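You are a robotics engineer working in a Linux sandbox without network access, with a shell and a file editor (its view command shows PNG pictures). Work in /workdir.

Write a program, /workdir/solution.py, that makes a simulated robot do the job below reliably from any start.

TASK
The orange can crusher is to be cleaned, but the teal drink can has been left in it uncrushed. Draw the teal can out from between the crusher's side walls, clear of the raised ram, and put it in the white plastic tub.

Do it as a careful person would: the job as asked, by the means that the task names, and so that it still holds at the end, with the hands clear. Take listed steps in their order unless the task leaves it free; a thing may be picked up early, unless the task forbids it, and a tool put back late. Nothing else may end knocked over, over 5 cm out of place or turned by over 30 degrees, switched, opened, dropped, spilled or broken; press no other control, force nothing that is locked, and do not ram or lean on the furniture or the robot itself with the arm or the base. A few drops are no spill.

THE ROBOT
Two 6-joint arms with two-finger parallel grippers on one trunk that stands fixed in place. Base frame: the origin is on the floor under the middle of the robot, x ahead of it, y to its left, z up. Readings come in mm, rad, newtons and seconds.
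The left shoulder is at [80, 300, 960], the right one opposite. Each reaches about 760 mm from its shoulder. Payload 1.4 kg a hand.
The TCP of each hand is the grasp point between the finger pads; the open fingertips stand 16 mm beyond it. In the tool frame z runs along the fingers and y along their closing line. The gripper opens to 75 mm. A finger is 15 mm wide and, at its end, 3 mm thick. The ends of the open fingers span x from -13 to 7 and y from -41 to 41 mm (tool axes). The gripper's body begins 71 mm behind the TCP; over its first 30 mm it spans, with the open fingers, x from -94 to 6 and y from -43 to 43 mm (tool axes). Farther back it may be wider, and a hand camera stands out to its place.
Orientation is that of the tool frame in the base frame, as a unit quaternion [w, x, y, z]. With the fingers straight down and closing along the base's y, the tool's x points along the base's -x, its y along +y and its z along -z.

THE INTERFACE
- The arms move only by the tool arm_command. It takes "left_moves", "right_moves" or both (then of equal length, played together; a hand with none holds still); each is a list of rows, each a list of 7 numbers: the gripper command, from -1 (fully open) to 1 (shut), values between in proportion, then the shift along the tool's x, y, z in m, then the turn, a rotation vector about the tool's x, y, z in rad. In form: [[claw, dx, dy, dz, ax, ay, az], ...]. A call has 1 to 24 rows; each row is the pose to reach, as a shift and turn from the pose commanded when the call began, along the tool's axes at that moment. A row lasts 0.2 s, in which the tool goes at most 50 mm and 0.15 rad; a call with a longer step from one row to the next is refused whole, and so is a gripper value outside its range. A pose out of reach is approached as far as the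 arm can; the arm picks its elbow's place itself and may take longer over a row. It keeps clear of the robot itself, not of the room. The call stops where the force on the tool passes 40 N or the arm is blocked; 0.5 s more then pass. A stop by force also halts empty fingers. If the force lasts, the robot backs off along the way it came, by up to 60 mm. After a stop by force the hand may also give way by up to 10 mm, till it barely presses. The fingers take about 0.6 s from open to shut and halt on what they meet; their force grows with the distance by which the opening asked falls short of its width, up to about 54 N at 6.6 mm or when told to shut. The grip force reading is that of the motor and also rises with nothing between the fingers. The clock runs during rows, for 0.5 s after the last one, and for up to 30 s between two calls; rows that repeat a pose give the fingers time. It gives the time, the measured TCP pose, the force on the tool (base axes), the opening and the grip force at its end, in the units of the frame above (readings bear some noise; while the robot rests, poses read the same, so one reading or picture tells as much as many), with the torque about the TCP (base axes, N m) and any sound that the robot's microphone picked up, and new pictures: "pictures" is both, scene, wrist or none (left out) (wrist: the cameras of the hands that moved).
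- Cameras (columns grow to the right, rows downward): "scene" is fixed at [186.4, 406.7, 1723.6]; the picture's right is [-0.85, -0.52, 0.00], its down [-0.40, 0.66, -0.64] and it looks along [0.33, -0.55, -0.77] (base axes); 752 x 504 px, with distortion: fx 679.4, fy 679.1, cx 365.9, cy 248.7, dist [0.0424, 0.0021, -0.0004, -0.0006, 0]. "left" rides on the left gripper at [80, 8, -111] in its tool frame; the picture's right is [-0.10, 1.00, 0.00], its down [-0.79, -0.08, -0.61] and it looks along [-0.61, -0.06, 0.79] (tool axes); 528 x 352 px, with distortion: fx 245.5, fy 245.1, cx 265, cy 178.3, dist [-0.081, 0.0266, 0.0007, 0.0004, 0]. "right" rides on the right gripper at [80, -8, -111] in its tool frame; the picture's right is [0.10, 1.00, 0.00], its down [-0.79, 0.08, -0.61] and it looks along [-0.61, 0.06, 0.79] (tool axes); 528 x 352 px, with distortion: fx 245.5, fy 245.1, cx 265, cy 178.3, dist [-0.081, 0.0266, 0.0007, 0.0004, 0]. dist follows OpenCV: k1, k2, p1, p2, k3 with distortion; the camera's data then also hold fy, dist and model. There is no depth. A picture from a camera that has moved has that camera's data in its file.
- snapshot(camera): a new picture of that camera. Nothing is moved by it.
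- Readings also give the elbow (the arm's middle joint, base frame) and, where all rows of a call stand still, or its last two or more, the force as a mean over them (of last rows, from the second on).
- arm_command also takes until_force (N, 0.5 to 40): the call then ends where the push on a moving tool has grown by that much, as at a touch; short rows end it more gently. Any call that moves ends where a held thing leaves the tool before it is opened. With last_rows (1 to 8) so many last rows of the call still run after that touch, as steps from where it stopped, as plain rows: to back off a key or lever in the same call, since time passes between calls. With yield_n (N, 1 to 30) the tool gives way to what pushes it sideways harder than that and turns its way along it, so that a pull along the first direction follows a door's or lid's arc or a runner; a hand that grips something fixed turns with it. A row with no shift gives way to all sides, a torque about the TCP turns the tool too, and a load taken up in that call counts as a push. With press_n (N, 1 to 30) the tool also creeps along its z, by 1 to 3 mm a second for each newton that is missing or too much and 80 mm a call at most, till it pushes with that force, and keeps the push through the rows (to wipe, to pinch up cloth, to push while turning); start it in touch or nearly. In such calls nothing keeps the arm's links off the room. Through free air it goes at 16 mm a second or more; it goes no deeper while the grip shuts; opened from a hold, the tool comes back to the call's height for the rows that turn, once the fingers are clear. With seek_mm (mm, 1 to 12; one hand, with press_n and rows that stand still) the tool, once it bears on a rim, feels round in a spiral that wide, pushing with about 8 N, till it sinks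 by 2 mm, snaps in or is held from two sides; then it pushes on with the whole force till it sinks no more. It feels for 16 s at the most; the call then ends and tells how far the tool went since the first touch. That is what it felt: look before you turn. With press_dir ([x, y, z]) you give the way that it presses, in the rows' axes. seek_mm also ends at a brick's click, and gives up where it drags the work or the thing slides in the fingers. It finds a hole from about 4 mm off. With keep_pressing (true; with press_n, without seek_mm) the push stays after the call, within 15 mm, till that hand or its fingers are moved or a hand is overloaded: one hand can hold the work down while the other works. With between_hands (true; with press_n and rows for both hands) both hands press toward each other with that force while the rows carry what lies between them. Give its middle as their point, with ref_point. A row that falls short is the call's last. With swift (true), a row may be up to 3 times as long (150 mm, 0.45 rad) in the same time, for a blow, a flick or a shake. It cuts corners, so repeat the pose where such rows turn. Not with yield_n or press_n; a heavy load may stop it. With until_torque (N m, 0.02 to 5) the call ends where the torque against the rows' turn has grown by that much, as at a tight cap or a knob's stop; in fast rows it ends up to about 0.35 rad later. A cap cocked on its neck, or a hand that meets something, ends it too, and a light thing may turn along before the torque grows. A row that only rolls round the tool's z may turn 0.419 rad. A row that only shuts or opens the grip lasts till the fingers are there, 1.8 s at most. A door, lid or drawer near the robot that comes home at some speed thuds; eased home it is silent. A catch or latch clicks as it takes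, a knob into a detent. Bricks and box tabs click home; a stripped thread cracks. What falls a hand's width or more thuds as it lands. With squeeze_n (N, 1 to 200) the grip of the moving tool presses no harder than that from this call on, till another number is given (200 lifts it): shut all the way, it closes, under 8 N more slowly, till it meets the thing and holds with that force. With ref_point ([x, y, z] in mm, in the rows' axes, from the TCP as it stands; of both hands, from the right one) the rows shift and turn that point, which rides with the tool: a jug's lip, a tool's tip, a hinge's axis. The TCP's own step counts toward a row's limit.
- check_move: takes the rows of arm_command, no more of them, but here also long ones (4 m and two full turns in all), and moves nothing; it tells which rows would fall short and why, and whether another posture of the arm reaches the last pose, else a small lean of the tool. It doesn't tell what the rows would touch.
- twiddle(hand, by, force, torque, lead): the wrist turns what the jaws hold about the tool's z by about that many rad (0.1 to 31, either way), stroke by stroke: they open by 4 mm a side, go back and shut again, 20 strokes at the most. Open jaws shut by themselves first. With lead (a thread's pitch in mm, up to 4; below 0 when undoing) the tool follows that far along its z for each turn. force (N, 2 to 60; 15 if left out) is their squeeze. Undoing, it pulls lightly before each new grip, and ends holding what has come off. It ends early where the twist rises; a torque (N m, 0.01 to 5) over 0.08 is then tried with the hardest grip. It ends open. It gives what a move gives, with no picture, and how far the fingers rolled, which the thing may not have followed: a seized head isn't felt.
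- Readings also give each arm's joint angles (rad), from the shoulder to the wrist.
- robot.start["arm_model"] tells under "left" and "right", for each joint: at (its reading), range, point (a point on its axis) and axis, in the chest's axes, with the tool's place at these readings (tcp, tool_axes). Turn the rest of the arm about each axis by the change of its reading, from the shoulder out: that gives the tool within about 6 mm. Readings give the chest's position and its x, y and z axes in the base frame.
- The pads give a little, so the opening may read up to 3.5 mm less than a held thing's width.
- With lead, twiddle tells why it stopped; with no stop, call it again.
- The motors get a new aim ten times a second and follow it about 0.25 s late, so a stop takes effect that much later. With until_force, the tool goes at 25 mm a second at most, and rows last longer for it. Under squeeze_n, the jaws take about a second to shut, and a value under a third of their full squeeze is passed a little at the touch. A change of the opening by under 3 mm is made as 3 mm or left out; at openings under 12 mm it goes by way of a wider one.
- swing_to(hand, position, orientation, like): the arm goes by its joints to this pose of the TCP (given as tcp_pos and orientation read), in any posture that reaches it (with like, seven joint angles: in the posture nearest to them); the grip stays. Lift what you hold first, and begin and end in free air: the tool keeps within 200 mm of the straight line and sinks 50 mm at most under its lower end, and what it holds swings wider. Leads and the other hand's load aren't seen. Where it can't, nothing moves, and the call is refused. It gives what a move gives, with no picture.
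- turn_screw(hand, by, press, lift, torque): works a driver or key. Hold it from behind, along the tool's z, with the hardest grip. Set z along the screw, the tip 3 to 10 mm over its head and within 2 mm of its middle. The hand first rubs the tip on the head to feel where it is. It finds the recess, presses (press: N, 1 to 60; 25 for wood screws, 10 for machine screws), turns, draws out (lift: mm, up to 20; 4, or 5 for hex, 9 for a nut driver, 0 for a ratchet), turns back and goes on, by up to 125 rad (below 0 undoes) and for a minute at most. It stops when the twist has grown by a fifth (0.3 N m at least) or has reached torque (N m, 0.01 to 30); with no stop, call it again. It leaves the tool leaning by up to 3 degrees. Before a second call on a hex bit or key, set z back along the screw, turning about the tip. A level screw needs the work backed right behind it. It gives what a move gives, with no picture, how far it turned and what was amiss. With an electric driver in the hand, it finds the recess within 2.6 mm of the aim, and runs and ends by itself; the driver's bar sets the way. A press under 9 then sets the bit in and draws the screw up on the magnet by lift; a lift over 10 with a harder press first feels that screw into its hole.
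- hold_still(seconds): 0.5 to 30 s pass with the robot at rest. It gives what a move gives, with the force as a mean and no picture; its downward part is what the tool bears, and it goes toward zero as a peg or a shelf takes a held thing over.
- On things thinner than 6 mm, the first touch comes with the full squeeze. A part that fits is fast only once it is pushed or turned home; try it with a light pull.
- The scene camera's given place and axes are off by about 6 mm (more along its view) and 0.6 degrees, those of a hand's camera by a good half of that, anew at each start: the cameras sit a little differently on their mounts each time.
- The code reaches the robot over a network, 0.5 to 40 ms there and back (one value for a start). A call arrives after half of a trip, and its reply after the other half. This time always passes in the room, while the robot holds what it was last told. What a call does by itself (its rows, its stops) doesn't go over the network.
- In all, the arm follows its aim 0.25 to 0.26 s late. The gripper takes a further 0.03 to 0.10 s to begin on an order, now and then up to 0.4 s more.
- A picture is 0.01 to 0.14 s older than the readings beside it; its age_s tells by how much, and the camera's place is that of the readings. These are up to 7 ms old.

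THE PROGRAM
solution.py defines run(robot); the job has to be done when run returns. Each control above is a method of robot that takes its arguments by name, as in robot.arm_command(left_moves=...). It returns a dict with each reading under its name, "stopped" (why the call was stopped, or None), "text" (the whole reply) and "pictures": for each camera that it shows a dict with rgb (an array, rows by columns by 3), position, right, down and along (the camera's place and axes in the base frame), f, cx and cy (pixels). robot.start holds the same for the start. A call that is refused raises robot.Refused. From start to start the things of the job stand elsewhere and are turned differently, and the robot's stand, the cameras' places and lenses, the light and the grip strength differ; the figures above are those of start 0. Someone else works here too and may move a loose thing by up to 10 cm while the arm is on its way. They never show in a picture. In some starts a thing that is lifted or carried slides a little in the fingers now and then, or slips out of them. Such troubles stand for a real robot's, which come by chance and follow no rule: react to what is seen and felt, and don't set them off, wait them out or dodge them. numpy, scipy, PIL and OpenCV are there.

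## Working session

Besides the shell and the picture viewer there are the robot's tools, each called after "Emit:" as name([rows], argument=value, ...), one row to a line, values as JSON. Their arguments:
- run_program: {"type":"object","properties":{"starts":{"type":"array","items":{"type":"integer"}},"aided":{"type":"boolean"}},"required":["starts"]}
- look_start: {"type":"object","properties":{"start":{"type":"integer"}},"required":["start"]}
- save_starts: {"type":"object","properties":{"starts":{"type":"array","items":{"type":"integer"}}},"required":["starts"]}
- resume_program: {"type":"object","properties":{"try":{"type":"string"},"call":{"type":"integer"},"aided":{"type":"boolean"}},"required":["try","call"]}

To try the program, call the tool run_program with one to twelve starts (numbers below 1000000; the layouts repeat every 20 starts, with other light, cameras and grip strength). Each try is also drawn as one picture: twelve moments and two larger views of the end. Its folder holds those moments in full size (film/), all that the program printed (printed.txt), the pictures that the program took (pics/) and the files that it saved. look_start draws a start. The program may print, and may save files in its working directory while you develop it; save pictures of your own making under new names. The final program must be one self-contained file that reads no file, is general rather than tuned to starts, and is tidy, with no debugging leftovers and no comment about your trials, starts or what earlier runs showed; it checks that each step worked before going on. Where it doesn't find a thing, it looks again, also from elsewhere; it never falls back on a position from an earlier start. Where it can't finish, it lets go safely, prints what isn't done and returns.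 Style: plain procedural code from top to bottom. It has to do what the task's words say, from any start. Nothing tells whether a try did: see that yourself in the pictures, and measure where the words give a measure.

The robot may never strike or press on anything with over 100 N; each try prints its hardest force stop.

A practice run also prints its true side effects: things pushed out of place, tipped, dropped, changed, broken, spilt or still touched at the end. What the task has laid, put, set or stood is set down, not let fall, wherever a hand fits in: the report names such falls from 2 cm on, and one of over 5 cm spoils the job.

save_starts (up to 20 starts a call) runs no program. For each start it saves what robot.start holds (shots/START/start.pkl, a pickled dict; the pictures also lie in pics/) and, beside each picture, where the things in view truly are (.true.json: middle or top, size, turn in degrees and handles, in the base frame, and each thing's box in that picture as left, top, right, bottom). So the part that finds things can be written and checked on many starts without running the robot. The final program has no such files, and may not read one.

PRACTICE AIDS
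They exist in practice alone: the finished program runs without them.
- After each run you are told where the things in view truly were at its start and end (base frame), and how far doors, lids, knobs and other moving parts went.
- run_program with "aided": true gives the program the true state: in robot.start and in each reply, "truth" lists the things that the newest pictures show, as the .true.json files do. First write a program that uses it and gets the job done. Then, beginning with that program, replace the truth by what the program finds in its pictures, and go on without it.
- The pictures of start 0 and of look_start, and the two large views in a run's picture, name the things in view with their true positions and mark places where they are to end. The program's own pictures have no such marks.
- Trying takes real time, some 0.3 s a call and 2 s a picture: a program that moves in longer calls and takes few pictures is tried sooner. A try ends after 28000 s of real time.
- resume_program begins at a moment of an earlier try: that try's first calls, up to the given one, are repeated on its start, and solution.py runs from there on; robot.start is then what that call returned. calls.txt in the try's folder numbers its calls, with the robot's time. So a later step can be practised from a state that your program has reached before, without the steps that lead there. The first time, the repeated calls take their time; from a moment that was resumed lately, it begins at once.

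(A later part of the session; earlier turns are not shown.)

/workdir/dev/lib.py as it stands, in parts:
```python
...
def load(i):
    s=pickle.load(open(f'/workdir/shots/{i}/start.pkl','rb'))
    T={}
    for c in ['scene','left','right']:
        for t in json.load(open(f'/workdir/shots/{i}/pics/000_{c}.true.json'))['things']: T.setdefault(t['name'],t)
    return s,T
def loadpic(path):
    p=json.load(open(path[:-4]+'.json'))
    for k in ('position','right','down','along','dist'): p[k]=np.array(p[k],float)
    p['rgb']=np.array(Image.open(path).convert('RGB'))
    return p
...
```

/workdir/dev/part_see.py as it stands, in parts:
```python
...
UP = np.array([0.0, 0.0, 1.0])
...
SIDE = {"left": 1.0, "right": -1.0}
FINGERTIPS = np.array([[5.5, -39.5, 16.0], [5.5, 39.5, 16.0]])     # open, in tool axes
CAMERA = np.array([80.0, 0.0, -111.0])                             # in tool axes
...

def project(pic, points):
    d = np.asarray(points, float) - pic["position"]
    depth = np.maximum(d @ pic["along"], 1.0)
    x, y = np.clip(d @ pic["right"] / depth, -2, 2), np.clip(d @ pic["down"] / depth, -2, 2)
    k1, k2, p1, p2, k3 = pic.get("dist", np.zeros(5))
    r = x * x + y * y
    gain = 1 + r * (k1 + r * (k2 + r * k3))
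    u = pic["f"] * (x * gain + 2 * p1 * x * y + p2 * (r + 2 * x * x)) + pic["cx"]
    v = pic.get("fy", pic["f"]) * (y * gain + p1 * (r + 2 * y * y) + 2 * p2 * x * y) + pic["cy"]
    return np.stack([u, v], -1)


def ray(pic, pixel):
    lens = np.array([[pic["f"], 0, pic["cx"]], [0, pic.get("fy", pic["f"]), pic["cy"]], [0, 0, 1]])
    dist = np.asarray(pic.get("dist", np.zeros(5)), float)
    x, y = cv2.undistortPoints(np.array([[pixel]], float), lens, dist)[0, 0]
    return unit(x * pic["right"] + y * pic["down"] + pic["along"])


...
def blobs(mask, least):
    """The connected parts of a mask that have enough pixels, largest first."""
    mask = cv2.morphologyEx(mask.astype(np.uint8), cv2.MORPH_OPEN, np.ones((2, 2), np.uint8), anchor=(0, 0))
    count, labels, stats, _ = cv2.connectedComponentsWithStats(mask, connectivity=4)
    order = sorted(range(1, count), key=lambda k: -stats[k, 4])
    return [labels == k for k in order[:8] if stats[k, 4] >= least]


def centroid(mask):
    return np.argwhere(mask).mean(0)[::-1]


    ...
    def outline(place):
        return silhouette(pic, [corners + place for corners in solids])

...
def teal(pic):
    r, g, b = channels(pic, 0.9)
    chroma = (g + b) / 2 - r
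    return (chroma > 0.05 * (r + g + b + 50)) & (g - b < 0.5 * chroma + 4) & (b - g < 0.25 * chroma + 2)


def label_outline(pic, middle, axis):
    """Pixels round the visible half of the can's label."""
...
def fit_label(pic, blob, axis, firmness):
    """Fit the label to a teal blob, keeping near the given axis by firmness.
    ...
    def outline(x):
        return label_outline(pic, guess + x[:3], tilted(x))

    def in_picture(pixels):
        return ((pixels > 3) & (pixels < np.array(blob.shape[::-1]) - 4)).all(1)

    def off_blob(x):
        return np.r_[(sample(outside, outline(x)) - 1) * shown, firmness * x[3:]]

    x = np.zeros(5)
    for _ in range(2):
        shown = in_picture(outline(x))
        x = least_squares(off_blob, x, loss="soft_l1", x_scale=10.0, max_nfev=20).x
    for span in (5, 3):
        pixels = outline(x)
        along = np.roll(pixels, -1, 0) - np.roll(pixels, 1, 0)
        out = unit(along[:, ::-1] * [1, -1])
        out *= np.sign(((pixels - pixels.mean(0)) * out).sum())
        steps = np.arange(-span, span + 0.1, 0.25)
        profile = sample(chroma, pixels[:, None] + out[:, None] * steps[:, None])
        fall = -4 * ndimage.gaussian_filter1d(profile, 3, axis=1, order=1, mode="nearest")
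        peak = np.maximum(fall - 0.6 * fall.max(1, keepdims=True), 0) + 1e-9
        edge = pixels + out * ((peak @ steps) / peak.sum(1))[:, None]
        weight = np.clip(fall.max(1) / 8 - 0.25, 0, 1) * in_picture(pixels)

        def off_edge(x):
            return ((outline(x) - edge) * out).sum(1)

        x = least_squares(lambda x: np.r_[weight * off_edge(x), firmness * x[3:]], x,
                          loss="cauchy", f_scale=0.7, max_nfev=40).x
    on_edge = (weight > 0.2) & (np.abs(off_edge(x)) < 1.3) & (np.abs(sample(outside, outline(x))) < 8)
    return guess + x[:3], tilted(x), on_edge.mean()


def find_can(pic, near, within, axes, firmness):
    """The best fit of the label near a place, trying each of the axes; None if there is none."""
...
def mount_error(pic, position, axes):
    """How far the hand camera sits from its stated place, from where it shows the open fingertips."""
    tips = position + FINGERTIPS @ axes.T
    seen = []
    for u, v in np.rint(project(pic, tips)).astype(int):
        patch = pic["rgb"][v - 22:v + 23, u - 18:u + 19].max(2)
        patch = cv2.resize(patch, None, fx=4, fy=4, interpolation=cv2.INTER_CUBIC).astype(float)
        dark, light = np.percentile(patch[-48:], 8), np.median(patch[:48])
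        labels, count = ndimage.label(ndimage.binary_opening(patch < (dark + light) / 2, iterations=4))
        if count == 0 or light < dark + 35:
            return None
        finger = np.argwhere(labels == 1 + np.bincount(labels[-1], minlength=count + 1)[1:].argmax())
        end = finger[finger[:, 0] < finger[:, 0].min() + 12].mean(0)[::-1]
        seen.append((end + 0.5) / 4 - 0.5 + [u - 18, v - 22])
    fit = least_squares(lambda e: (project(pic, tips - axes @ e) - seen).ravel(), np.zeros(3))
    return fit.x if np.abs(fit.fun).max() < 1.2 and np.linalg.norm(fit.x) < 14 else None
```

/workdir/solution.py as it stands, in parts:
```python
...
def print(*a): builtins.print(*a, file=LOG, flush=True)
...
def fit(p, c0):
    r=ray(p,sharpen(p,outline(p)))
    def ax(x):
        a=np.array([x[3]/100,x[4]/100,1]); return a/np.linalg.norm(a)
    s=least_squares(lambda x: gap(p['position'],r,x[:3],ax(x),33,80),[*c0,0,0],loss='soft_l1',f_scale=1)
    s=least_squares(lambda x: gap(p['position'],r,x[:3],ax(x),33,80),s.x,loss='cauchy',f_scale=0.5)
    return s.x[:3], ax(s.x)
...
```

```bash
cd /workdir; cat solution.py; cat dev/lib.py; cat dev/t_see.py; cat dev/sheet.py; cat dev/kin.py
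```

```text
import numpy as np, cv2
from scipy import ndimage as ndi
from scipy.optimize import least_squares
from scipy.spatial.transform import Rotation as Ro
np.set_printoptions(precision=1, suppress=True, linewidth=160)
S = {}
LOG = open('log.txt', 'w')
import builtins
def print(*a): builtins.print(*a, file=LOG, flush=True)
UP = np.array([0, 0, 1.])
def ray(p,uv):
    K=np.array([[p['f'],0,p['cx']],[0,p['fy'],p['cy']],[0,0,1]])
    n=cv2.undistortPoints(np.asarray(uv,float).reshape(-1,1,2),K,np.asarray(p['dist'],float)).reshape(-1,2)
    return n[:,:1]*p['right']+n[:,1:]*p['down']+p['along']
def outline(p):
    hsv=cv2.cvtColor(cv2.GaussianBlur(p['rgb'],(0,0),0.7),cv2.COLOR_RGB2HSV)
    m=cv2.inRange(hsv,(76,70,25),(98,255,255))
    m=cv2.morphologyEx(m,cv2.MORPH_OPEN,np.ones((3,3),np.uint8))
    n,lab,st,_=cv2.connectedComponentsWithStats(m)
    k=1+np.argmax(st[1:,4]); m=(lab==k).astype(np.uint8)
    h=cv2.convexHull(cv2.findNonZero(m)); m[:]=0; cv2.fillConvexPoly(m,h,1)
    return cv2.findContours(m,cv2.RETR_EXTERNAL,cv2.CHAIN_APPROX_NONE)[0][0][:,0].astype(float)
def gap(o,r,c,a,R,H):
    w=o-c; wp=w-(w@a)*a; rp=r-np.outer(r@a,a); n2=(rp*rp).sum(1)
    t=-(rp@wp)/n2; d=np.linalg.norm(wp+t[:,None]*rp,axis=1)
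    t=t-np.sqrt(np.maximum(R*R-d*d,0)/n2)
    h=w@a+t*(r@a)
    return np.maximum(d-R,np.abs(h)-H/2)
def sharpen(p,uv):
    f=p['rgb'].astype(np.float32); f=(f[...,1]+f[...,2])/2-f[...,0]
    t=np.roll(uv,-4,0)-np.roll(uv,4,0); n=np.c_[-t[:,1],t[:,0]]; n/=np.linalg.norm(n,axis=1)[:,None]
    n*=np.sign(((uv-uv.mean(0))*n).sum(1))[:,None]
    s=np.arange(-3,5.01,.25); q=uv[:,None]+n[:,None]*s[None,:,None]
    v=ndi.map_coordinates(f,[q[...,1],q[...,0]],order=1,mode='nearest')
    g=-ndi.gaussian_filter1d(v,3,axis=1,order=1,mode='nearest')
    w=np.maximum(g-0.6*g.max(1,keepdims=True),0)+1e-9
    return (uv+n*((w*s).sum(1)/w.sum(1))[:,None])[uv[:,1]>2]
def fit(p, c0):
    r=ray(p,sharpen(p,outline(p)))
    def ax(x):
        a=np.array([x[3]/100,x[4]/100,1]); return a/np.linalg.norm(a)
    s=least_squares(lambda x: gap(p['position'],r,x[:3],ax(x),33,80),[*c0,0,0],loss='soft_l1',f_scale=1)
    s=least_squares(lambda x: gap(p['position'],r,x[:3],ax(x),33,80),s.x,loss='cauchy',f_scale=0.5)
    return s.x[:3], ax(s.x)
def tool(yaw, pitch):
    return Ro.from_euler('ZY', [yaw, np.pi - pitch]).as_matrix()
def pose(hand):
    r = S['r']
    return np.array(r[hand + '_tcp_pos']), Ro.from_quat(np.roll(r[hand + '_orientation'], -1)).as_matrix()
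def move(robot, hand, p, R, claw, step=35, tag='', **kw):
    p0, R0 = pose(hand)
    d = R0.T @ (np.array(p) - p0); a = Ro.from_matrix(R0.T @ R).as_rotvec()
    n = int(max(1, np.ceil(np.linalg.norm(d) / step), np.ceil(np.linalg.norm(a) / 0.11)))
    rows = [[claw, *(d * k / n / 1000), *(a * k / n)] for k in range(1, n + 1)]
    S['r'] = r = robot.arm_command(**{hand + '_moves': [[float(v) for v in x] for x in rows]}, **kw)
    p1, R1 = pose(hand)
    can = [(t['centre'], t['tilt']) for t in r.get('truth', []) if ('drink can' in t['name'] and t['centre'][0] < 780) or 'tub' in t['name']] if kw.get('pictures') else ''
    print(tag, r['time'], 'at', p1, 'err', p1 - p, 'F', r[hand + '_wrist_force'], r[hand + '_grip_width'], r[hand + '_gripper_force'], r['stopped'] or '', can)
    for t in r.get('truth', []):
        if 'tub' in t['name']: S['tub'] = np.array(t['centre'])
    return r
def inhand(r):
    p, R = pose('left')
    if r['left_grip_width'] < 55: raise Lost
    c, a = fit(r['pictures']['left'], p - 25 * UP)
    print('     in hand', R.T @ (c - p), 100 * R.T @ a, 'centre', c, 100 * a)
class Lost(Exception): pass
def run(robot):
    try: go(robot)
    except Lost:
        p, R = pose('left')
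        move(robot, 'left', p - 120 * R[:, 2], R, -1, tag='lost', pictures='both')
def go(robot):
    S['r'] = robot.start
    T = {t['name']: t for t in robot.start['truth'][::-1]}
    c = np.array(T['empty drink can']['centre'])
    P = np.radians(75)
    move(robot, 'right', [270, -480, 930], tool(-0.7, 0.2), -1, tag='park')
    move(robot, 'left', [330, 300, 960], tool(0, np.radians(40)), -1, tag='back')
    R = tool(0, P)
    r = move(robot, 'left', c + [-150, 0, 26], R, -1, tag='view', pictures='both')
    for d in (110, 75, 45, 20, 0):
        c, a = fit(r['pictures']['left'], c)
        print('     fit', c, 100 * a)
        Q = Ro.from_rotvec(np.cross(UP, a)).as_matrix()
        r = move(robot, 'left', c + Q @ [-d, 0, 26], Q @ R, -1, tag='d%d' % d, pictures='wrist')
    inhand(r)
    S['r'] = r = robot.arm_command(left_moves=[[1, 0, 0, 0, 0, 0, 0]] * 2, squeeze_n=15, pictures='wrist')
    print('shut', r['left_grip_width'], r['left_gripper_force'], r['time'])
    inhand(r)
    g, R = pose('left')
    r = move(robot, 'left', g + [0, 0, 16], R, 1, tag='lift')
    r = move(robot, 'left', g + [-50, 0, 10], R, 1, step=15, tag='draw', pictures='wrist'); inhand(r)
    r = move(robot, 'left', g + [-45, 0, 80], R, 1, step=20, tag='up', pictures='both'); inhand(r)
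    def over(t, z):
        v = t[:2] - [60, 300]; n = np.linalg.norm(v); q = np.array([60, 300]) + v / n * min(n - 8, 735)
        return np.r_[q, z], Ro.from_euler('z', np.arctan2(v[1], v[0])).as_matrix() @ R
    p, R2 = over((S['tub'] + g) / 2, g[2] + 80)
    r = move(robot, 'left', p, R2, 1, step=25, tag='mid', pictures='both'); inhand(r)
    p, R2 = over(S['tub'], g[2] + 80)
    r = move(robot, 'left', p, R2, 1, step=25, tag='hover', pictures='both'); inhand(r)
    p, R2 = over(S['tub'], g[2] + 20)
    r = move(robot, 'left', p, R2, 1, step=20, tag='low', pictures='scene')
    for k in range(4):
        p[2] = g[2] + 6 - 6 * k
        r = move(robot, 'left', p, R2, 1, step=6, tag='down')
        if pose('left')[0][2] - p[2] > 4: break
    S['r'] = r = robot.arm_command(left_moves=[[-1, 0, 0, 0, 0, 0, 0]] * 2)
    p, R2 = pose('left')
    back = -R2[:, 2] * [1, 1, 0]
    r = move(robot, 'left', p + [0, 0, 60], R2, -1, step=15, tag='out')
    r = move(robot, 'left', p + 200 * back + [0, 0, 80], R2, -1, tag='away', pictures='both')
import pickle, json, numpy as np, cv2
from PIL import Image
def load(i):
    s=pickle.load(open(f'/workdir/shots/{i}/start.pkl','rb'))
    T={}
    for c in ['scene','left','right']:
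        for t in json.load(open(f'/workdir/shots/{i}/pics/000_{c}.true.json'))['things']: T.setdefault(t['name'],t)
    return s,T
def loadpic(path):
    p=json.load(open(path[:-4]+'.json'))
    for k in ('position','right','down','along','dist'): p[k]=np.array(p[k],float)
    p['rgb']=np.array(Image.open(path).convert('RGB'))
    return p
def project(p,P):
    P=np.asarray(P,float)
    d=P-p['position']; z=d@p['along']; x=d@p['right']/z; y=d@p['down']/z
    k1,k2,p1,p2,k3=p['dist']; r=x*x+y*y; g=1+k1*r+k2*r*r+k3*r**3
    return np.stack([p['f']*(x*g+2*p1*x*y+p2*(r+2*x*x))+p['cx'],p['fy']*(y*g+p1*(r+2*y*y)+2*p2*x*y)+p['cy']],-1)
def ray(p,uv):
    K=np.array([[p['f'],0,p['cx']],[0,p['fy'],p['cy']],[0,0,1]])
    n=cv2.undistortPoints(np.asarray(uv,float).reshape(-1,1,2),K,np.asarray(p['dist'],float)).reshape(-1,2)
    return n[:,:1]*p['right']+n[:,1:]*p['down']+p['along']
def onplane(p,uv,axis,val):
    r=ray(p,uv); t=(val-p['position'][axis])/r[:,axis]
    return p['position']+r*t[:,None]
def crop(rgb,box,k,grid=20):
    l,t,r,b=box
    im=cv2.resize(np.ascontiguousarray(rgb[t:b,l:r]),None,fx=k,fy=k,interpolation=cv2.INTER_CUBIC)
    if grid:
        for u in range((l//grid+1)*grid,r,grid):
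            cv2.line(im,(int((u-l+.5)*k),0),(int((u-l+.5)*k),8),(0,255,255),1); cv2.putText(im,str(u),(int((u-l)*k)-10,20),0,0.35,(0,255,255),1)
        for v in range((t//grid+1)*grid,b,grid):
            cv2.line(im,(0,int((v-t+.5)*k)),(8,int((v-t+.5)*k)),(0,255,255),1); cv2.putText(im,str(v),(10,int((v-t)*k)+5),0,0.35,(0,255,255),1)
    return im
import sys,glob,time,re; sys.path.insert(0,'/workdir/dev')
from lib import load,loadpic
from part_see import *
from tip1 import toolcam
np.set_printoptions(precision=1,suppress=True,linewidth=220)
for d in sorted(glob.glob('runs/00[34]_start*'),key=lambda s:int(s.split('start')[1])):
    i=int(d.split('start')[1]); s,T=load(i); c0=np.array(T['empty drink can']['centre'])
    fs=sorted(glob.glob(d+'/pics/*left.png'))
    print(i,'mount',mount_error(toolcam(loadpic(fs[1])),np.zeros(3),np.eye(3)),end=' ')
    a=UP;c=c0;o=''
    for k,f in enumerate(fs[1:8]):
        t0=time.time(); r=find_can(loadpic(f),c,60,[a],0.05 if k<2 else 0.5)
        if r is None: o+='| None '; continue
        c,a,q=r; o+='|%3.0f %3.0f %3.0f %3.0f %3.0f %.2f'%(*(c-c0),*np.degrees(a[:2]),q)
    print(o)
print(time.time()-t0)
o=''
for i in range(20):
    s,T=load(i); t0=time.time(); c=find_crusher(s['pictures']['scene']); o+=' %d:%s'%(i,None if c is None else (c-T['empty drink can']['centre'])[:2].round())
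print(o,time.time()-t0)
import sys, numpy as np
from PIL import Image, ImageDraw
def sheet(paths,out,cols=3,w=528):
    ims=[]
    for p in paths:
        im=Image.open(p).convert('RGB'); im=im.resize((w,int(w*2/3))); ImageDraw.Draw(im).text((3,3),p.replace('runs/','').replace('/pics',''),fill=(0,255,255)); ims.append(np.array(im))
    while len(ims)%cols: ims.append(np.zeros_like(ims[0]))
    Image.fromarray(np.vstack([np.hstack(ims[i:i+cols]) for i in range(0,len(ims),cols)])).save(out)
if __name__=='__main__': sheet(sys.argv[3:],'/workdir/dev/a.png',int(sys.argv[1]),int(sys.argv[2]))
import numpy as np
from scipy.spatial.transform import Rotation as Ro
from scipy.optimize import least_squares
def fk(m,q,chest=np.array([0,0,960.])):
    R=np.eye(3); t=np.zeros(3); pts=[]
    for a,p,d in zip(m['axis'],m['point'],np.array(q)-m['at']):
        a=np.array(a,float); p=np.array(p,float)
        pts.append(R@p+t+chest)
        if a@a<.5: continue
        Q=Ro.from_rotvec(a/np.linalg.norm(a)*d).as_matrix()
        t=t+R@(p-Q@p); R=R@Q
    return R@np.array(m['tcp'])+t+chest, R@np.array(m['tool_axes']).T, np.array(pts)
def tool(yaw,pitch):
    return Ro.from_euler('ZY',[yaw,np.pi-pitch]).as_matrix()
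def ik(m,p,R,q0=None):
    idx=[0,1,3,4,5,6]; rg=np.array(m['range'])[idx]
    q=np.array(m['at'] if q0 is None else q0,float)
    def f(x):
        q[idx]=x; a,B,_=fk(m,q)
        return np.r_[a-p,200*Ro.from_matrix(B@R.T).as_rotvec()]
    r=least_squares(f,np.clip(q[idx],rg[:,0]+1e-3,rg[:,1]-1e-3),bounds=(rg[:,0],rg[:,1]))
    q[idx]=r.x
    return q,np.linalg.norm(r.fun)
```

View /workdir/start0/pics/000_scene.png

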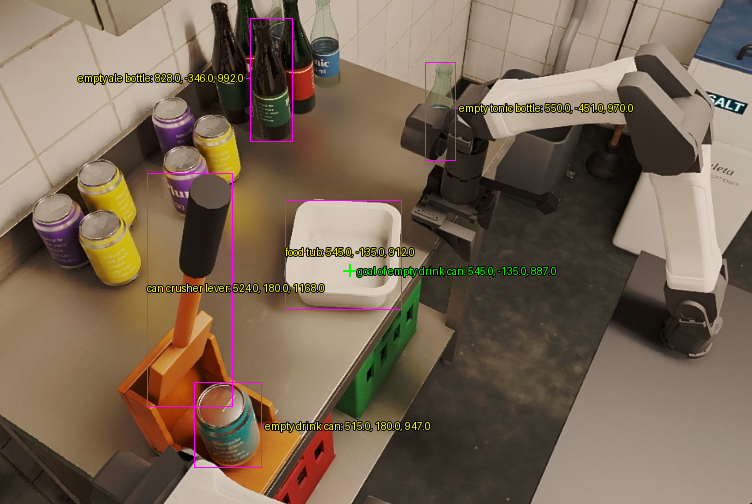

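```bash
cd /workdir; ls runs/004_start5 runs/004_start5/pics; cat runs/004_start5/log.txt | cut -c1-220; python3 dev/sheet.py 4 400 $(ls runs/004_start5/pics/*left.png | head -12); cat dev/tub1.py
```

```text
runs/004_start5:
calls.txt
film
film.png
log.txt
pics
printed.txt
solution.py

runs/004_start5/pics:
000_left.json
000_left.png
000_right.json
000_right.png
000_scene.json
000_scene.png
003_left.json
003_left.png
003_scene.json
003_scene.png
004_left.json
004_left.png
005_left.json
005_left.png
006_left.json
006_left.png
007_left.json
007_left.png
008_left.json
008_left.png
009_left.json
009_left.png
012_left.json
012_left.png
013_left.json
013_left.png
013_scene.json
013_scene.png
014_left.json
014_left.png
014_scene.json
014_scene.png
015_left.json
015_left.png
015_scene.json
015_scene.png
016_scene.json
016_scene.png
022_left.json
022_left.png
022_scene.json
022_scene.png
park 2.0 at [ 269.2 -481.4  929.6] err [-0.8 -1.4 -0.4] F [4.1, -3.2, 1.6] 75.0 0.0  
back 3.9 at [330.6 299.9 961.3] err [ 0.6 -0.1  1.3] F [3.0, 0.0, 1.1] 75.0 0.0  
view 5.7 at [365.2 180.1 976. ] err [0.2 0.1 3. ] F [-0.2, 1.3, 2.7] 75.0 0.1  [([515.0, 180.0, 947.0], 0), ([631.0, -138.0, 912.0], 0)]
     fit [517.3 174.7 963.6] [-7.1  2.7 99.7]
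d110 6.6 at [401.3 176.1 975.6] err [-4.4  0.8 -6.2] F [-1.8, 1.3, 2.1] 75.0 0.0  [([515.0, 180.0, 947.0], 0), ([631.0, -138.0, 912.0], 0)]
     fit [517.4 175.2 963. ] [-6.7  2.2 99.8]
d75 7.6 at [442.5 174.8 984.8] err [ 1.6 -0.9  0.9] F [-5.6, 1.6, -1.1] 75.0 0.0  [([515.0, 180.0, 947.0], 0), ([631.0, -138.0, 912.0], 0)]
     fit [517.5 175.2 961.8] [-9.6  2.7 99.5]
d45 8.5 at [470.9 177.2 984.3] err [0.7 1.4 1. ] F [-1.6, 0.0, 3.2] 75.0 0.1  [([515.0, 180.0, 947.0], 0), ([631.0, -138.0, 912.0], 0)]
     fit [518.1 174.6 961.3] [-8.3  2.7 99.6]
d20 9.2 at [495.7 174.8 988.3] err [-0.3 -0.4  2.7] F [-5.8, 1.5, -0.3] 75.0 0.1  [([516.0, 180.0, 947.0], 0), ([631.0, -138.0, 912.0], 0)]
     fit [518.3 174.6 958.9] [-4.2  2.  99.9]
d0 10.0 at [516.1 174.8 983.8] err [-1.1 -0.3 -1. ] F [-5.8, 2.5, -0.8] 75.0 0.0  [([516.0, 180.0, 947.0], 0), ([631.0, -138.0, 912.0], 0)]
     in hand [25.2 -0.4  7.9] [-97.   -0.2 -24.2] centre [518.5 173.9 957.5] [-2.9  1.5 99.9]
shut 63.6 12.6 11.6
     in hand [24.3 -4.4 10.3] [-96.8   0.6 -25.2] centre [521.7 170.2 957.5] [-3.3  2.3 99.9]
lift 12.4 at [516.  174.9 988. ] err [ -1.   -0.1 -11.4] F [0.2, -0.1, -4.3] 63.6 12.9  
draw 13.8 at [ 471.5  174.  1000.6] err [ 4.5 -1.   7.2] F [3.8, 0.3, 0.1] 63.6 12.9  [([472.0, 177.0, 964.0], 1), ([631.0, -138.0, 912.0], 0)]
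     in hand [25.3 -3.9 10. ] [-97.7   1.  -21.1] centre [475.9 169.8 973.8] [ -0.    2.1 100. ]
up 15.1 at [ 469.8  175.6 1058.6] err [-2.2  0.6 -4.8] F [1.4, 0.7, -3.3] 63.6 12.7  [([470.0, 178.0, 1022.0], 0), ([631.0, -138.0, 912.0], 0)]
     in hand [24.9 -3.9 10.2] [-97.4  -0.5 -22.5] centre [ 474.3  171.3 1032.1] [ -0.7   0.9 100. ]
mid 17.3 at [ 565.7   26.7 1077. ] err [-1.3  4.4 13.6] F [-5.4, 4.1, -2.3] 63.6 12.8  [([566.0, 32.0, 1039.0], 2), ([631.0, -138.0, 912.0], 0)]
     in hand [24.3 -5.1 11.7] [-97.    0.7 -24.3] centre [ 568.8   18.4 1051. ] [-2.5  5.2 99.8]
hover 19.4 at [ 626.  -134.4 1064.8] err [ 1.3 -1.3  1.4] F [-11.4, 8.5, -3.3] 63.6 13.3  [([627.0, -127.0, 1024.0], 1), ([631.0, -138.0, 912.0], 0)]
     in hand [23.4 -7.6 21.7] [-97.    1.4 -24.1] centre [ 633.8 -150.7 1037.4] [ 0.2  4.3 99.9]
low 20.8 at [ 624.8 -133.5  984.8] err [  0.1  -0.4 -18.6] F [-2.2, 1.3, -0.9] 63.6 12.9  [([625.0, -125.0, 943.0], 3), ([631.0, -138.0, 912.0], 0)]
down 21.5 at [ 625.1 -132.8  988.3] err [ 0.4  0.3 -1.1] F [8.4, -4.8, -0.6] 63.6 13.1  
down 22.3 at [ 624.1 -133.1  986.6] err [-0.6  0.   3.2] F [11.4, -9.9, -1.3] 63.6 13.4  
down 23.2 at [ 625.2 -133.4  986.3] err [ 0.5 -0.3  8.9] F [9.7, -7.7, 0.9] 63.6 13.1  
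out 25.7 at [ 625.8 -133.9 1039.9] err [ 1.  -0.4 -4.4] F [-2.1, 2.5, -3.0] 74.7 0.2  
away 27.4 at [ 469.   -16.2 1069.7] err [-0.4 -1.6  5.4] F [5.1, -3.5, 1.8] 74.7 0.2  [([626.0, -126.0, 941.0], 0), ([631.0, -138.0, 912.0], 0)]
import sys,glob,time,re; sys.path.insert(0,'/workdir/dev')
from lib import *
np.set_printoptions(precision=1,suppress=True,linewidth=200)
def rim_points(half,corner,count=72):
    a,b=half[0]-corner,half[1]-corner; pts=[];nrm=[]
    for k,(sx,sy) in enumerate(((1,1),(-1,1),(-1,-1),(1,-1))):
        for t in np.radians(90*k+np.arange(9,90,18)):
            n=np.array([np.cos(t),np.sin(t)]); pts.append(np.array([sx*a,sy*b])+corner*n); nrm.append(n)
    for t in np.linspace(-.9,.9,10):
        for s in (1,-1):
            pts+= [[s*half[0],t*b],[t*a,s*half[1]]]; nrm+=[[s,0],[0,s]]
    return np.array(pts),np.array(nrm,float)
def find_tub(p,half=(89,82),corner=32,z=945):
    cell=2.;pad=56
    xs=np.arange(440-pad*cell,800+pad*cell,cell); ys=np.arange(-420-pad*cell,120+pad*cell,cell)
    X,Y=np.meshgrid(xs,ys,indexing='ij')
    uv=project(p,np.stack([X,Y,np.full_like(X,z)],-1)).astype(np.float32)
    top=cv2.remap(cv2.GaussianBlur(p['rgb'],(0,0),0.6).astype(np.float32),uv[...,0],uv[...,1],cv2.INTER_LINEAR,borderMode=cv2.BORDER_CONSTANT,borderValue=(np.nan,)*3)
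    pale=top.min(2); level=np.nanpercentile(pale,99)
    white=np.clip((pale/level-0.6)/0.2,0,1)*(pale>0.72*top.max(2))
    def sh(im,d): return cv2.warpAffine(im,np.float32([[1,0,-d[1]],[0,1,-d[0]]]),im.shape[::-1])
    edges=[]
    for k in range(24):
        n=np.array([np.cos(k*np.pi/12),np.sin(k*np.pi/12)])*3.5/cell
        i,o=sh(pale,-n),sh(pale,n)
        edges.append(np.nan_to_num(np.clip((i-o)/(0.16*level),0,1)*sh(white.astype(np.float32),-n)).astype(np.float32))
    pts,nrm=rim_points(half,corner); H,W=len(xs)-2*pad,len(ys)-2*pad
    best=np.zeros((H,W),np.float32); by=np.zeros((H,W))
    for yaw in np.radians(np.arange(0,180,3)):
        c,s=np.cos(yaw),np.sin(yaw); q=np.rint(pts@[[c,s],[-s,c]]/cell).astype(int)+pad
        ks=np.rint((np.arctan2(nrm[:,1],nrm[:,0])+yaw)*12/np.pi).astype(int)%24
        sc=np.zeros((H,W),np.float32)
        for (i,j),k in zip(q,ks): sc+=edges[k][i:i+H,j:j+W]
        by[sc>best]=yaw; best=np.maximum(best,sc)
    best/=len(pts)
    i,j=np.unravel_index(best.argmax(),best.shape); sc=best[i,j]
    b2=best.copy(); b2[max(0,i-12):i+13,max(0,j-12):j+13]=0
    b3=best.copy(); b3[max(0,i-60):i+61,max(0,j-60):j+61]=0
    return np.array([xs[i+pad],ys[j+pad]]),by[i,j],sc,b2.max(),b3.max()
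if __name__=='__main__':
  for i in range(20):
    s,T=load(i); t=T['food tub']
    fs=sorted(glob.glob(f'runs/00[34]_start{i}/pics/*scene.png'))
    ps=[s['pictures']['scene']]+[loadpic(f) for f in (fs[1:2]+fs[-4:-1] if fs else [])]
    o=''
    for p in ps:
        t0=time.time(); c,y,sc,s2,s3=find_tub(p)
        e=c-t['centre'][:2]
        o+='| %3d %3d %3d %.2f %.2f %.2f '%(e[0],e[1],(np.degrees(y)-t['yaw']+90)%180-90,sc,s2,s3)
    print('%2d'%i,o)
  print(time.time()-t0)
```

View /workdir/dev/a.png

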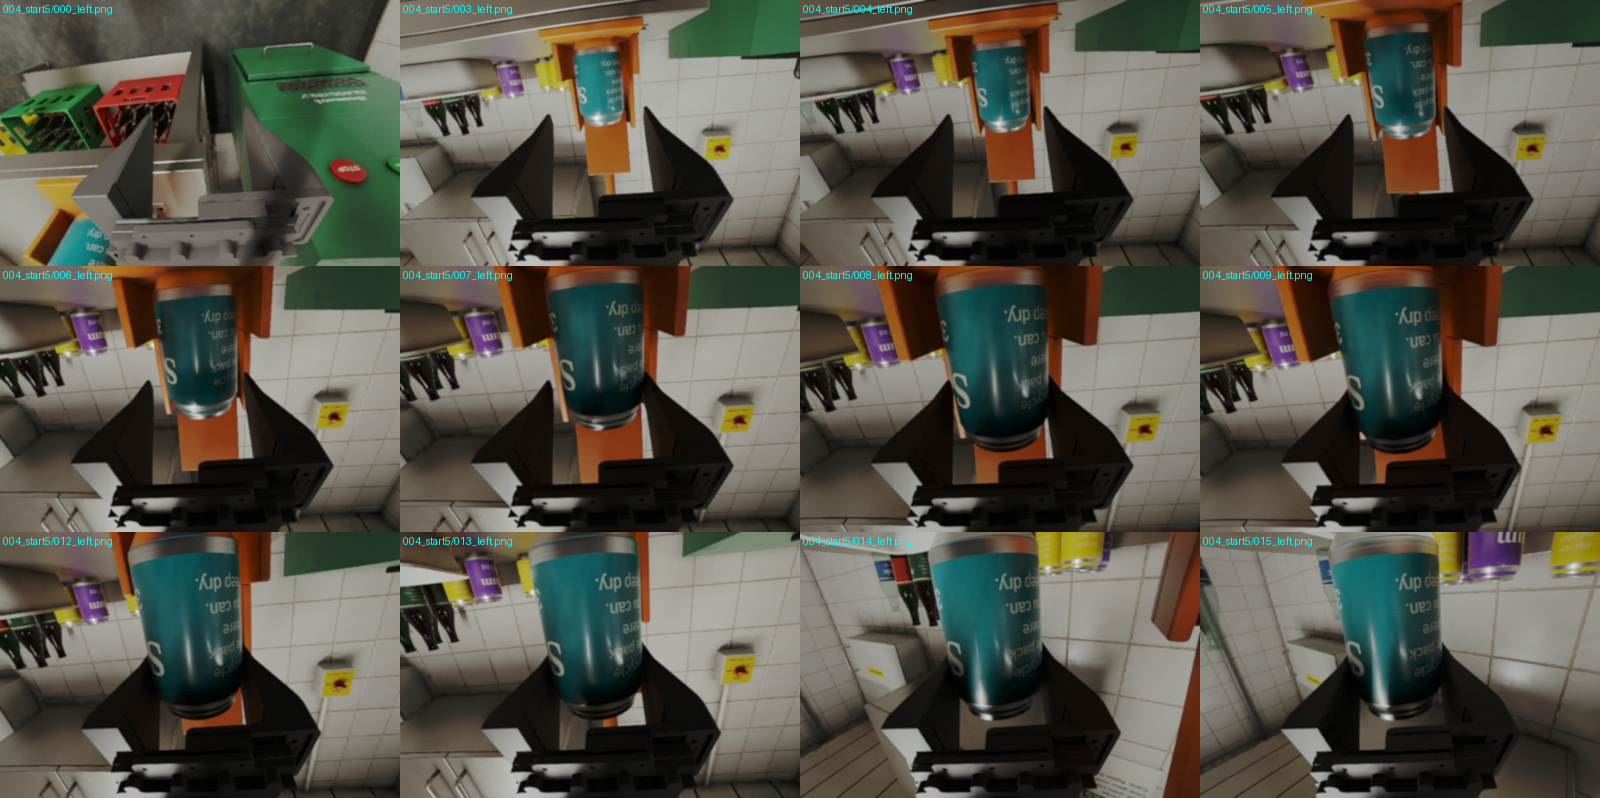

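```bash
cd /workdir; sed -i 's/\[\[5.5, -39.5, 16.0\], \[5.5, 39.5, 16.0\]\]/[[4.0, -39.5, 16.0], [4.0, 39.5, 16.0]]/' dev/part_see.py; python3 dev/t_see.py; cat runs/004_start5/calls.txt | head -8 | cut -c1-300; nproc
```

```text
0 mount [ 4.1  1.4 -3.9] | 11  -2  13  -3  -1 0.94|  7   1  12  -1  -2 0.98|  6   1  11  -2  -2 0.95|  6   1  11  -1  -2 0.83|  6   1  10  -1  -2 1.00|  6  -0  10  -1  -2 0.97|  7  -1  10  -2  -2 0.89
1 mount [-0.5 -0.3  5.7] | -5  -3  13  -2  -1 0.97| -4  -1  13  -2  -1 0.98| -5   0  12  -2  -1 0.96| -6   0  11  -2  -1 0.96| -6  -0  10  -2  -1 0.97| -5   0  10  -2  -1 0.92| -5  -1  10  -3  -1 0.69
2 mount [ 1.4  0.8 -0.7] |  3  -4   5   0  -1 0.97|  3  -2   5   1  -1 0.92|  4  -1   5   0  -1 0.97|  4  -1   5  -1  -1 0.94|  3   0   5  -0  -1 1.00|  3   0   5  -0  -1 0.86|  5  -1   5  -1  -1 0.78
3 mount [1.9 0.6 0.4] | 10   7 -21   3  -3 0.96| 11   7 -19   3  -3 1.00| 10   6 -17   3  -3 0.98| 10   5 -15   4  -3 0.97| 10   5 -14   4  -2 0.99| 10   4 -12   4  -2 0.92| 11   4 -11   3  -2 0.82
4 mount [-0.4 -0.3  0.1] |  6   4  -1  -0   0 0.96|  6   4  -2   0   0 0.98|  5   3  -2   0   1 0.99|  5   2  -1   0   1 0.92|  5   2  -1   0   1 0.97|  5   1  -1   0   1 0.83|  5   2  -1  -1   1 0.82
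5 mount [-1.   3.3 -1.9] |  2  -5  16  -3   1 0.97|  1  -4  15  -2   1 0.97|  1  -4  13  -2   1 0.89| None |  2  -5  12  -2   1 0.92|  4  -6  11  -2   1 0.66|  4  -9  12  -4   2 0.58
6 mount [ 1.6 -1.4 -2.6] |  4  -7  12  -2   2 0.97|  5  -3  12  -2   2 0.96|  5  -2  12  -1   1 0.93|  4  -2  12  -1   1 0.94|  4  -1  11  -1   1 0.99|  6  -1  11  -2   1 0.81|  5  -0  11  -3   1 0.79
7 mount [ 2.6  1.1 -2.3] |  3  -5  22  -4  -5 0.97|  1  -1  21  -2  -5 0.94|  2  -1  19  -3  -5 0.92|  2  -1  18  -2  -5 0.92|  1  -1  17  -3  -5 0.97|  2  -1  16  -3  -5 0.93|  3  -2  17  -4  -5 0.84
8 mount [-0.2  0.8  2.2] |  2  -7  -4   0  -0 0.98|  3  -4  -4   2   0 0.94|  3  -2  -3   0   0 0.97|  3  -1  -2   0   0 0.99|  3   0  -2   0  -0 0.98|  3   1  -1   0   0 0.90|  5  -1  -1  -1   0 0.75
9 mount [ 0.6  2.9 -0.8] | -0 -11  16  -3   8 0.98|  0  -8  17  -2   8 1.00| -1  -8  17  -2   7 0.96| -0  -7  16  -2   7 0.97| -0  -6  15  -2   7 0.94| -0  -6  14  -2   7 0.85|  1  -9  15  -3   8 0.66
10 mount [-1.7  1.   7.2] | -2   0   2  -1   0 0.97| -1   0   2  -0   0 0.98| -3  -1   1  -0   0 0.97| -2  -2   2   0   0 0.95| -3  -3   2   0   1 0.96| -3  -2   1   1   0 0.94| -2  -4   2  -1   0 0.73
11 mount [-8.1  3.4  3.6] | -4 -10   7  -3   7 0.98| -3  -7   6  -2   7 0.99| -4  -7   5  -2   6 0.95| -4  -6   5  -2   6 0.98| None | -3  -5   3  -3   6 0.83| -0  -9   4  -3   6 0.61
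12 mount [ 0.5  4.5 -1.7] |  9  -9 -21   3  -1 0.98| 11  -5 -19   5   0 0.96| 10  -4 -16   3   0 0.98| 11  -3 -15   3   0 0.98| 17  -3 -13   3  -0 0.88| 16  -3  -9   3   1 0.94| 16  -6  -9   3   1 0.75
13 mount [-0.4 -4.3  1.5] | -5  -5  20  -2   1 0.96| -5  -2  18   0   1 0.92| -3   1  18  -3   0 0.98| -4   3  18  -3   0 0.98| -4   5  16  -3  -0 0.96| -4   5  15  -3  -0 0.92| -3   9  15  -4  -0 0.74
0.0598607063293457
 0:[6. 1.] 1:[-7. -2.] 2:[-19.   5.] 3:[ 4. -3.] 4:[4. 6.] 5:[-11.   2.] 6:[ 0. -3.] 7:[4. 8.] 8:[-4. 11.] 9:[  5. -13.] 10:[-6. -9.] 11:[-4. -6.] 12:[ 1. -2.] 13:[ 3. -6.] 14:[-5. -0.] 15:[-5.  1.] 16:[-7. -3.] 17:[ 8. 13.] 18:[ 0. -4.] 19:[4. 3.] 0.06278538703918457
1 2.0 s arm_command
2 3.9 s arm_command
3 5.7 s arm_command
4 6.6 s arm_command
5 7.6 s arm_command
6 8.5 s arm_command
7 9.2 s arm_command
8 10.0 s arm_command
2
```

```bash
cd /workdir; cat > dev/dbg1.py <<'EOF'
import sys,glob; sys.path.insert(0,'/workdir/dev')
from lib import load,loadpic
from part_see import *
from PIL import Image
np.set_printoptions(precision=1,suppress=True,linewidth=220)
ims=[]
for i,k in ((5,3),(11,4),(5,5),(5,6)):
    s,T=load(i); c0=np.array(T['empty drink can']['centre'])
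    fs=sorted(glob.glob(f'runs/004_start{i}/pics/*left.png'))[1:]
    r=find_can(loadpic(fs[k-1]),c0,60,[UP],0.05); pic=loadpic(fs[k])
    im=cv2.resize(pic['rgb'],None,fx=2,fy=2)
    m=teal(pic); 
    for blob in blobs(m,150)[:2]:
        miss = np.cross(c0 - pic["position"], ray(pic, centroid(blob)))
        f=fit_label(pic,blob,r[1],0.5); print(i,k,blob.sum(),np.linalg.norm(miss),f[0]-c0,np.degrees(f[1]),f[2])
        cs=cv2.findContours(blob.astype(np.uint8),cv2.RETR_EXTERNAL,cv2.CHAIN_APPROX_NONE)[0]
        cv2.drawContours(im,[c*2 for c in cs],-1,(255,255,0),1)
        for u,v in label_outline(pic,f[0],f[1]): cv2.circle(im,(int(2*u),int(2*v)),1,(255,0,0),-1)
    ims.append(im[:500,300:750])
Image.fromarray(np.hstack(ims)).save('dev/a.png')
EOF
python3 dev/dbg1.py
```

```text
5 3 11153 13.003981903390807 [ 0.7 -4.6 13.3] [-2.5  1.3 57.2] 0.96875
11 4 14923 7.740861539443512 [-3.7 -5.   4.2] [-2.5  6.2 56.9] 0.8645833333333334
5 5 20954 9.68531904711146 [ 1.9 -5.5 11.1] [-2.5  1.3 57.2] 0.7291666666666666
5 6 20465 13.142426722334925 [ 3.7 -9.2 11.6] [-3.6  1.5 57.2] 0.5833333333333334
```

View /workdir/dev/a.png

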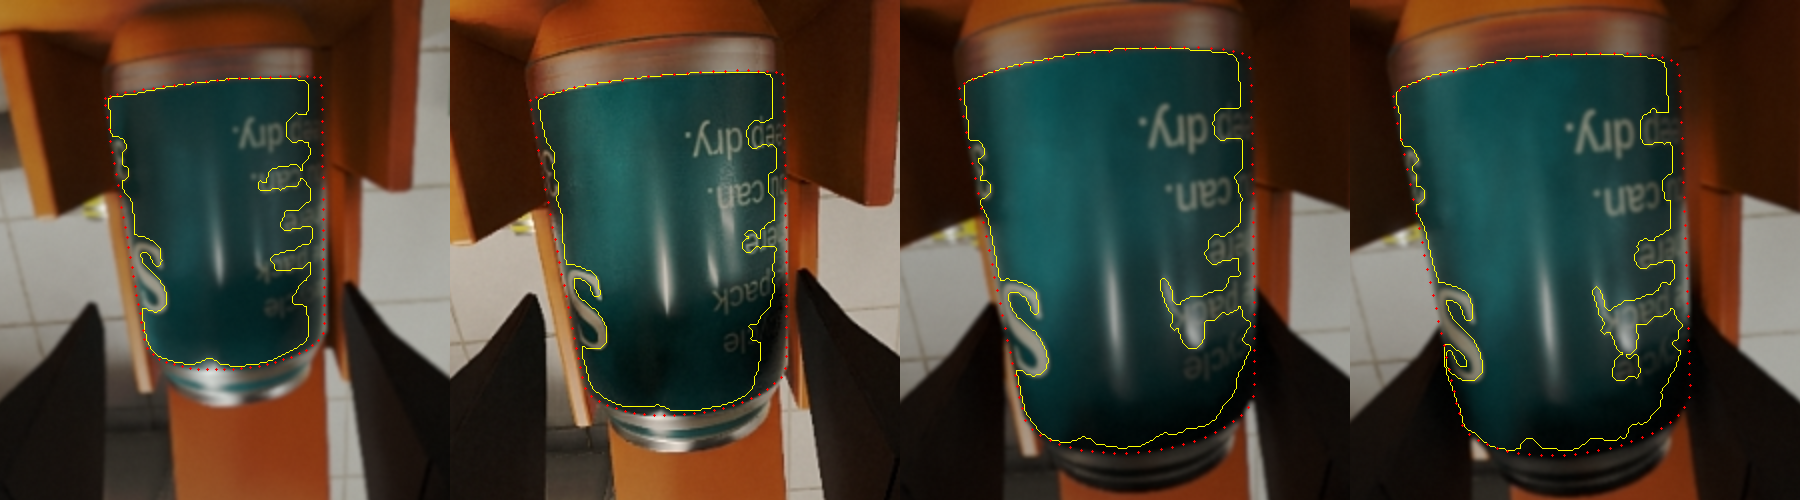

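```bash
cd /workdir; cat > dev/dbg2.py <<'EOF'
import sys,glob; sys.path.insert(0,'/workdir/dev')
from lib import load,loadpic
import part_see
from part_see import *
np.set_printoptions(precision=2,suppress=True,linewidth=220)
ls=part_see.least_squares
for i,kk in ((5,3),(11,4)):
    s,T=load(i); c0=np.array(T['empty drink can']['centre'])
    fs=sorted(glob.glob(f'runs/004_start{i}/pics/*left.png'))[1:]
    a=UP;c=c0
    part_see.least_squares=ls
    for k in range(kk):
        c,a,q=find_can(loadpic(fs[k]),c,60,[a],0.05 if k<2 else 0.5)
    def spy(f,x,**kw):
        r=ls(f,x,**kw); print('  ',r.x,r.cost,r.nfev,r.status); return r
    part_see.least_squares=spy
    print(find_can(loadpic(fs[kk]),c,60,[a],0.5))
EOF
python3 dev/dbg2.py
```

```text
   [0. 0. 0. 0. 0.] 309.28835711107075 20 0
   [0. 0. 0. 0. 0.] 309.28835711107075 15 3
   [-0. -0. -0. -0.  0.] 31.33037584294195 2 2
   [-0. -0. -0. -0.  0.] 17.481703357682388 2 2
None
   [-0.  0.  0.  0.  0.] 368.1372750609405 16 2
   [-0. -0.  0.  0.  0.] 368.13727475981875 2 2
   [-0. -0. -0. -0.  0.] 42.64383135366396 2 2
   [-0. -0. -0. -0.  0.] 24.339154915268704 2 2
None
```

```bash
cd /workdir; python3 - <<'EOF'
p='dev/part_see.py'; s=open(p).read()
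s=s.replace("from scipy.optimize import least_squares\n","")
s=s.replace('''def project(pic, points):''','''def solve(errors, x, soft, rounds=8):
    """Robust least squares: errors much larger than soft count for little."""
    for _ in range(rounds):
        e = errors(x)
        slope = np.array([errors(x + step) - e for step in 0.1 * np.eye(len(x))]) / 0.1
        weighted = slope / (1 + (e / soft) ** 2)
        x = x - np.linalg.solve(weighted @ slope.T + 1e-3 * np.eye(len(x)), weighted @ e)
    return x


def project(pic, points):''')
s=s.replace('''    for _ in range(2):
        shown = in_picture(outline(x))
        x = least_squares(off_blob, x, loss="soft_l1", x_scale=10.0, max_nfev=20).x
    for span in (5, 3):''','''    for soft in (10, 3):
        shown = in_picture(outline(x))
        x = solve(off_blob, x, soft, 6)
    for span in (7, 5, 3):''')
s=s.replace('''        x = least_squares(lambda x: np.r_[weight * off_edge(x), firmness * x[3:]], x,
                          loss="cauchy", f_scale=0.7, max_nfev=40).x
''','''        x = solve(lambda x: np.r_[weight * off_edge(x), firmness * x[3:]], x, span / 4, 5)
''')
s=s.replace('''    fit = least_squares(lambda e: (project(pic, tips - axes @ e) - seen).ravel(), np.zeros(3))
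    return fit.x if np.abs(fit.fun).max() < 1.2 and np.linalg.norm(fit.x) < 14 else None''','''
    def off_tips(error):
        return (project(pic, tips - axes @ error) - seen).ravel()

    error = solve(off_tips, np.zeros(3), 100, 3)
    return error if np.abs(off_tips(error)).max() < 1.2 and np.linalg.norm(error) < 14 else None''')
open(p,'w').write(s)
EOF
python3 dev/t_see.py
```

```text
0 mount [ 4.1  1.4 -3.9] |  5  -1  12  -1  -2 0.97|  7   1  12  -1  -2 0.98|  6   1  11  -2  -2 0.96|  5   1  11  -1  -2 0.84|  6   1  10  -1  -2 0.99|  6  -0  10  -1  -2 0.96|  7  -1  10  -2  -2 0.88
1 mount [-0.5 -0.3  5.7] | -5  -3  13  -2  -1 0.98| -5  -0  13  -2  -1 0.97| -6   0  12  -2  -1 0.92| -6   0  11  -2  -1 0.92| -6  -0  10  -2  -1 0.97| -5   0  10  -2  -1 0.92| -5  -1  10  -3  -1 0.71
2 mount [ 1.4  0.8 -0.7] |  3  -4   5  -0  -1 0.97|  3  -2   5   1  -1 0.91|  4  -1   5   0  -1 0.98|  4  -1   5  -1  -1 0.94|  3   0   5  -0  -1 1.00|  3   0   5  -0  -1 0.85|  5  -1   5  -1  -1 0.78
3 mount [1.9 0.6 0.4] |  9   7 -21   4  -3 0.99| 11   7 -19   3  -3 0.97| 10   6 -17   3  -3 0.96|  9   5 -15   4  -3 0.96| 10   5 -14   4  -2 0.99| 10   4 -12   4  -2 0.94| 11   4 -11   2  -2 0.82
4 mount [-0.4 -0.3  0.1] |  6   4  -1  -1   1 0.98|  6   4  -2   0   1 0.98|  5   3  -2   0   1 0.98|  5   2  -1   0   1 0.91|  4   2  -1   0   1 0.95|  5   1  -1   0   1 0.83|  5   2  -1  -1   1 0.82
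5 mount [-1.   3.3 -1.9] |  2  -5  16  -3   1 0.97|  1  -4  15  -2   1 0.97|  1  -4  13  -2   1 0.84|  0  -4  13  -2   1 0.88|  2  -5  12  -2   1 0.91|  2  -6  11  -3   1 0.73|  4  -9  12  -4   2 0.57
6 mount [ 1.6 -1.4 -2.6] |  4  -6  12  -2   2 0.97|  5  -3  12  -2   2 0.90|  5  -2  12  -2   1 0.92|  4  -2  12  -1   1 0.94|  4  -1  11  -1   1 0.99|  4  -1  11  -2   1 0.92|  5  -0  11  -3   1 0.76
7 mount [ 2.6  1.1 -2.3] |  3  -5  21  -4  -5 0.98|  1  -1  21  -2  -5 0.93|  2  -1  19  -3  -5 0.88|  1  -1  18  -2  -5 0.91|  1  -1  17  -3  -5 0.97|  2  -1  16  -3  -5 0.91|  3  -2  17  -4  -5 0.83
8 mount [-0.2  0.8  2.2] |  2  -7  -4   0   0 0.98|  3  -4  -5   2   0 0.93|  3  -2  -3   0   0 0.99|  3  -1  -2   0   0 0.99|  3   0  -2   0  -0 0.95|  3   1  -1   0   0 0.90|  5  -1  -1  -1   0 0.75
9 mount [ 0.6  2.9 -0.8] | -0 -11  16  -3   8 0.98|  0  -8  17  -2   8 0.98| -1  -8  17  -2   7 0.95| -0  -7  16  -2   7 0.97| -0  -6  15  -2   7 0.94| -0  -6  14  -2   7 0.85|  1  -9  15  -4   8 0.69
10 mount [-1.7  1.   7.2] | -2   0   2  -1   0 0.97| -1   1   2  -0   0 0.98| -3  -1   1  -0   1 0.96| -2  -1   2   0   0 0.96| -3  -3   2   0   1 0.96| -4  -2   1   1   0 0.94| -3  -4   2  -1   0 0.73
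11 mount [-8.1  3.4  3.6] | -4 -10   7  -3   7 0.98| -4  -7   6  -2   7 0.96| -4  -7   5  -2   6 0.95| -4  -6   5  -3   6 0.98| -4  -5   4  -3   6 0.88| -3  -5   3  -3   6 0.85| -1  -9   4  -4   6 0.62
12 mount [ 0.5  4.5 -1.7] |  9  -9 -21   3  -1 0.98| 11  -5 -19   5   0 0.93| 10  -4 -16   3   0 0.98| 11  -3 -15   3   0 0.98| 17  -3 -13   3  -0 0.85| 16  -3  -9   3   1 0.94| 16  -6  -9   3   1 0.78
13 mount [-0.4 -4.3  1.5] | -5  -5  20  -2   1 0.95| -5  -2  18  -0   1 0.91| -3   1  18  -4   0 0.97| -4   3  18  -3   0 0.98| -4   5  16  -3  -0 0.96| -4   5  15  -3  -0 0.92| -3   9  15  -4  -0 0.75
0.047246456146240234
 0:[6. 1.] 1:[-7. -2.] 2:[-19.   5.] 3:[ 4. -3.] 4:[4. 6.] 5:[-11.   2.] 6:[ 0. -3.] 7:[4. 8.] 8:[-4. 11.] 9:[  5. -13.] 10:[-6. -9.] 11:[-4. -6.] 12:[ 1. -2.] 13:[ 3. -6.] 14:[-5. -0.] 15:[-5.  1.] 16:[-7. -3.] 17:[ 8. 13.] 18:[ 0. -4.] 19:[4. 3.] 0.07085728645324707
```

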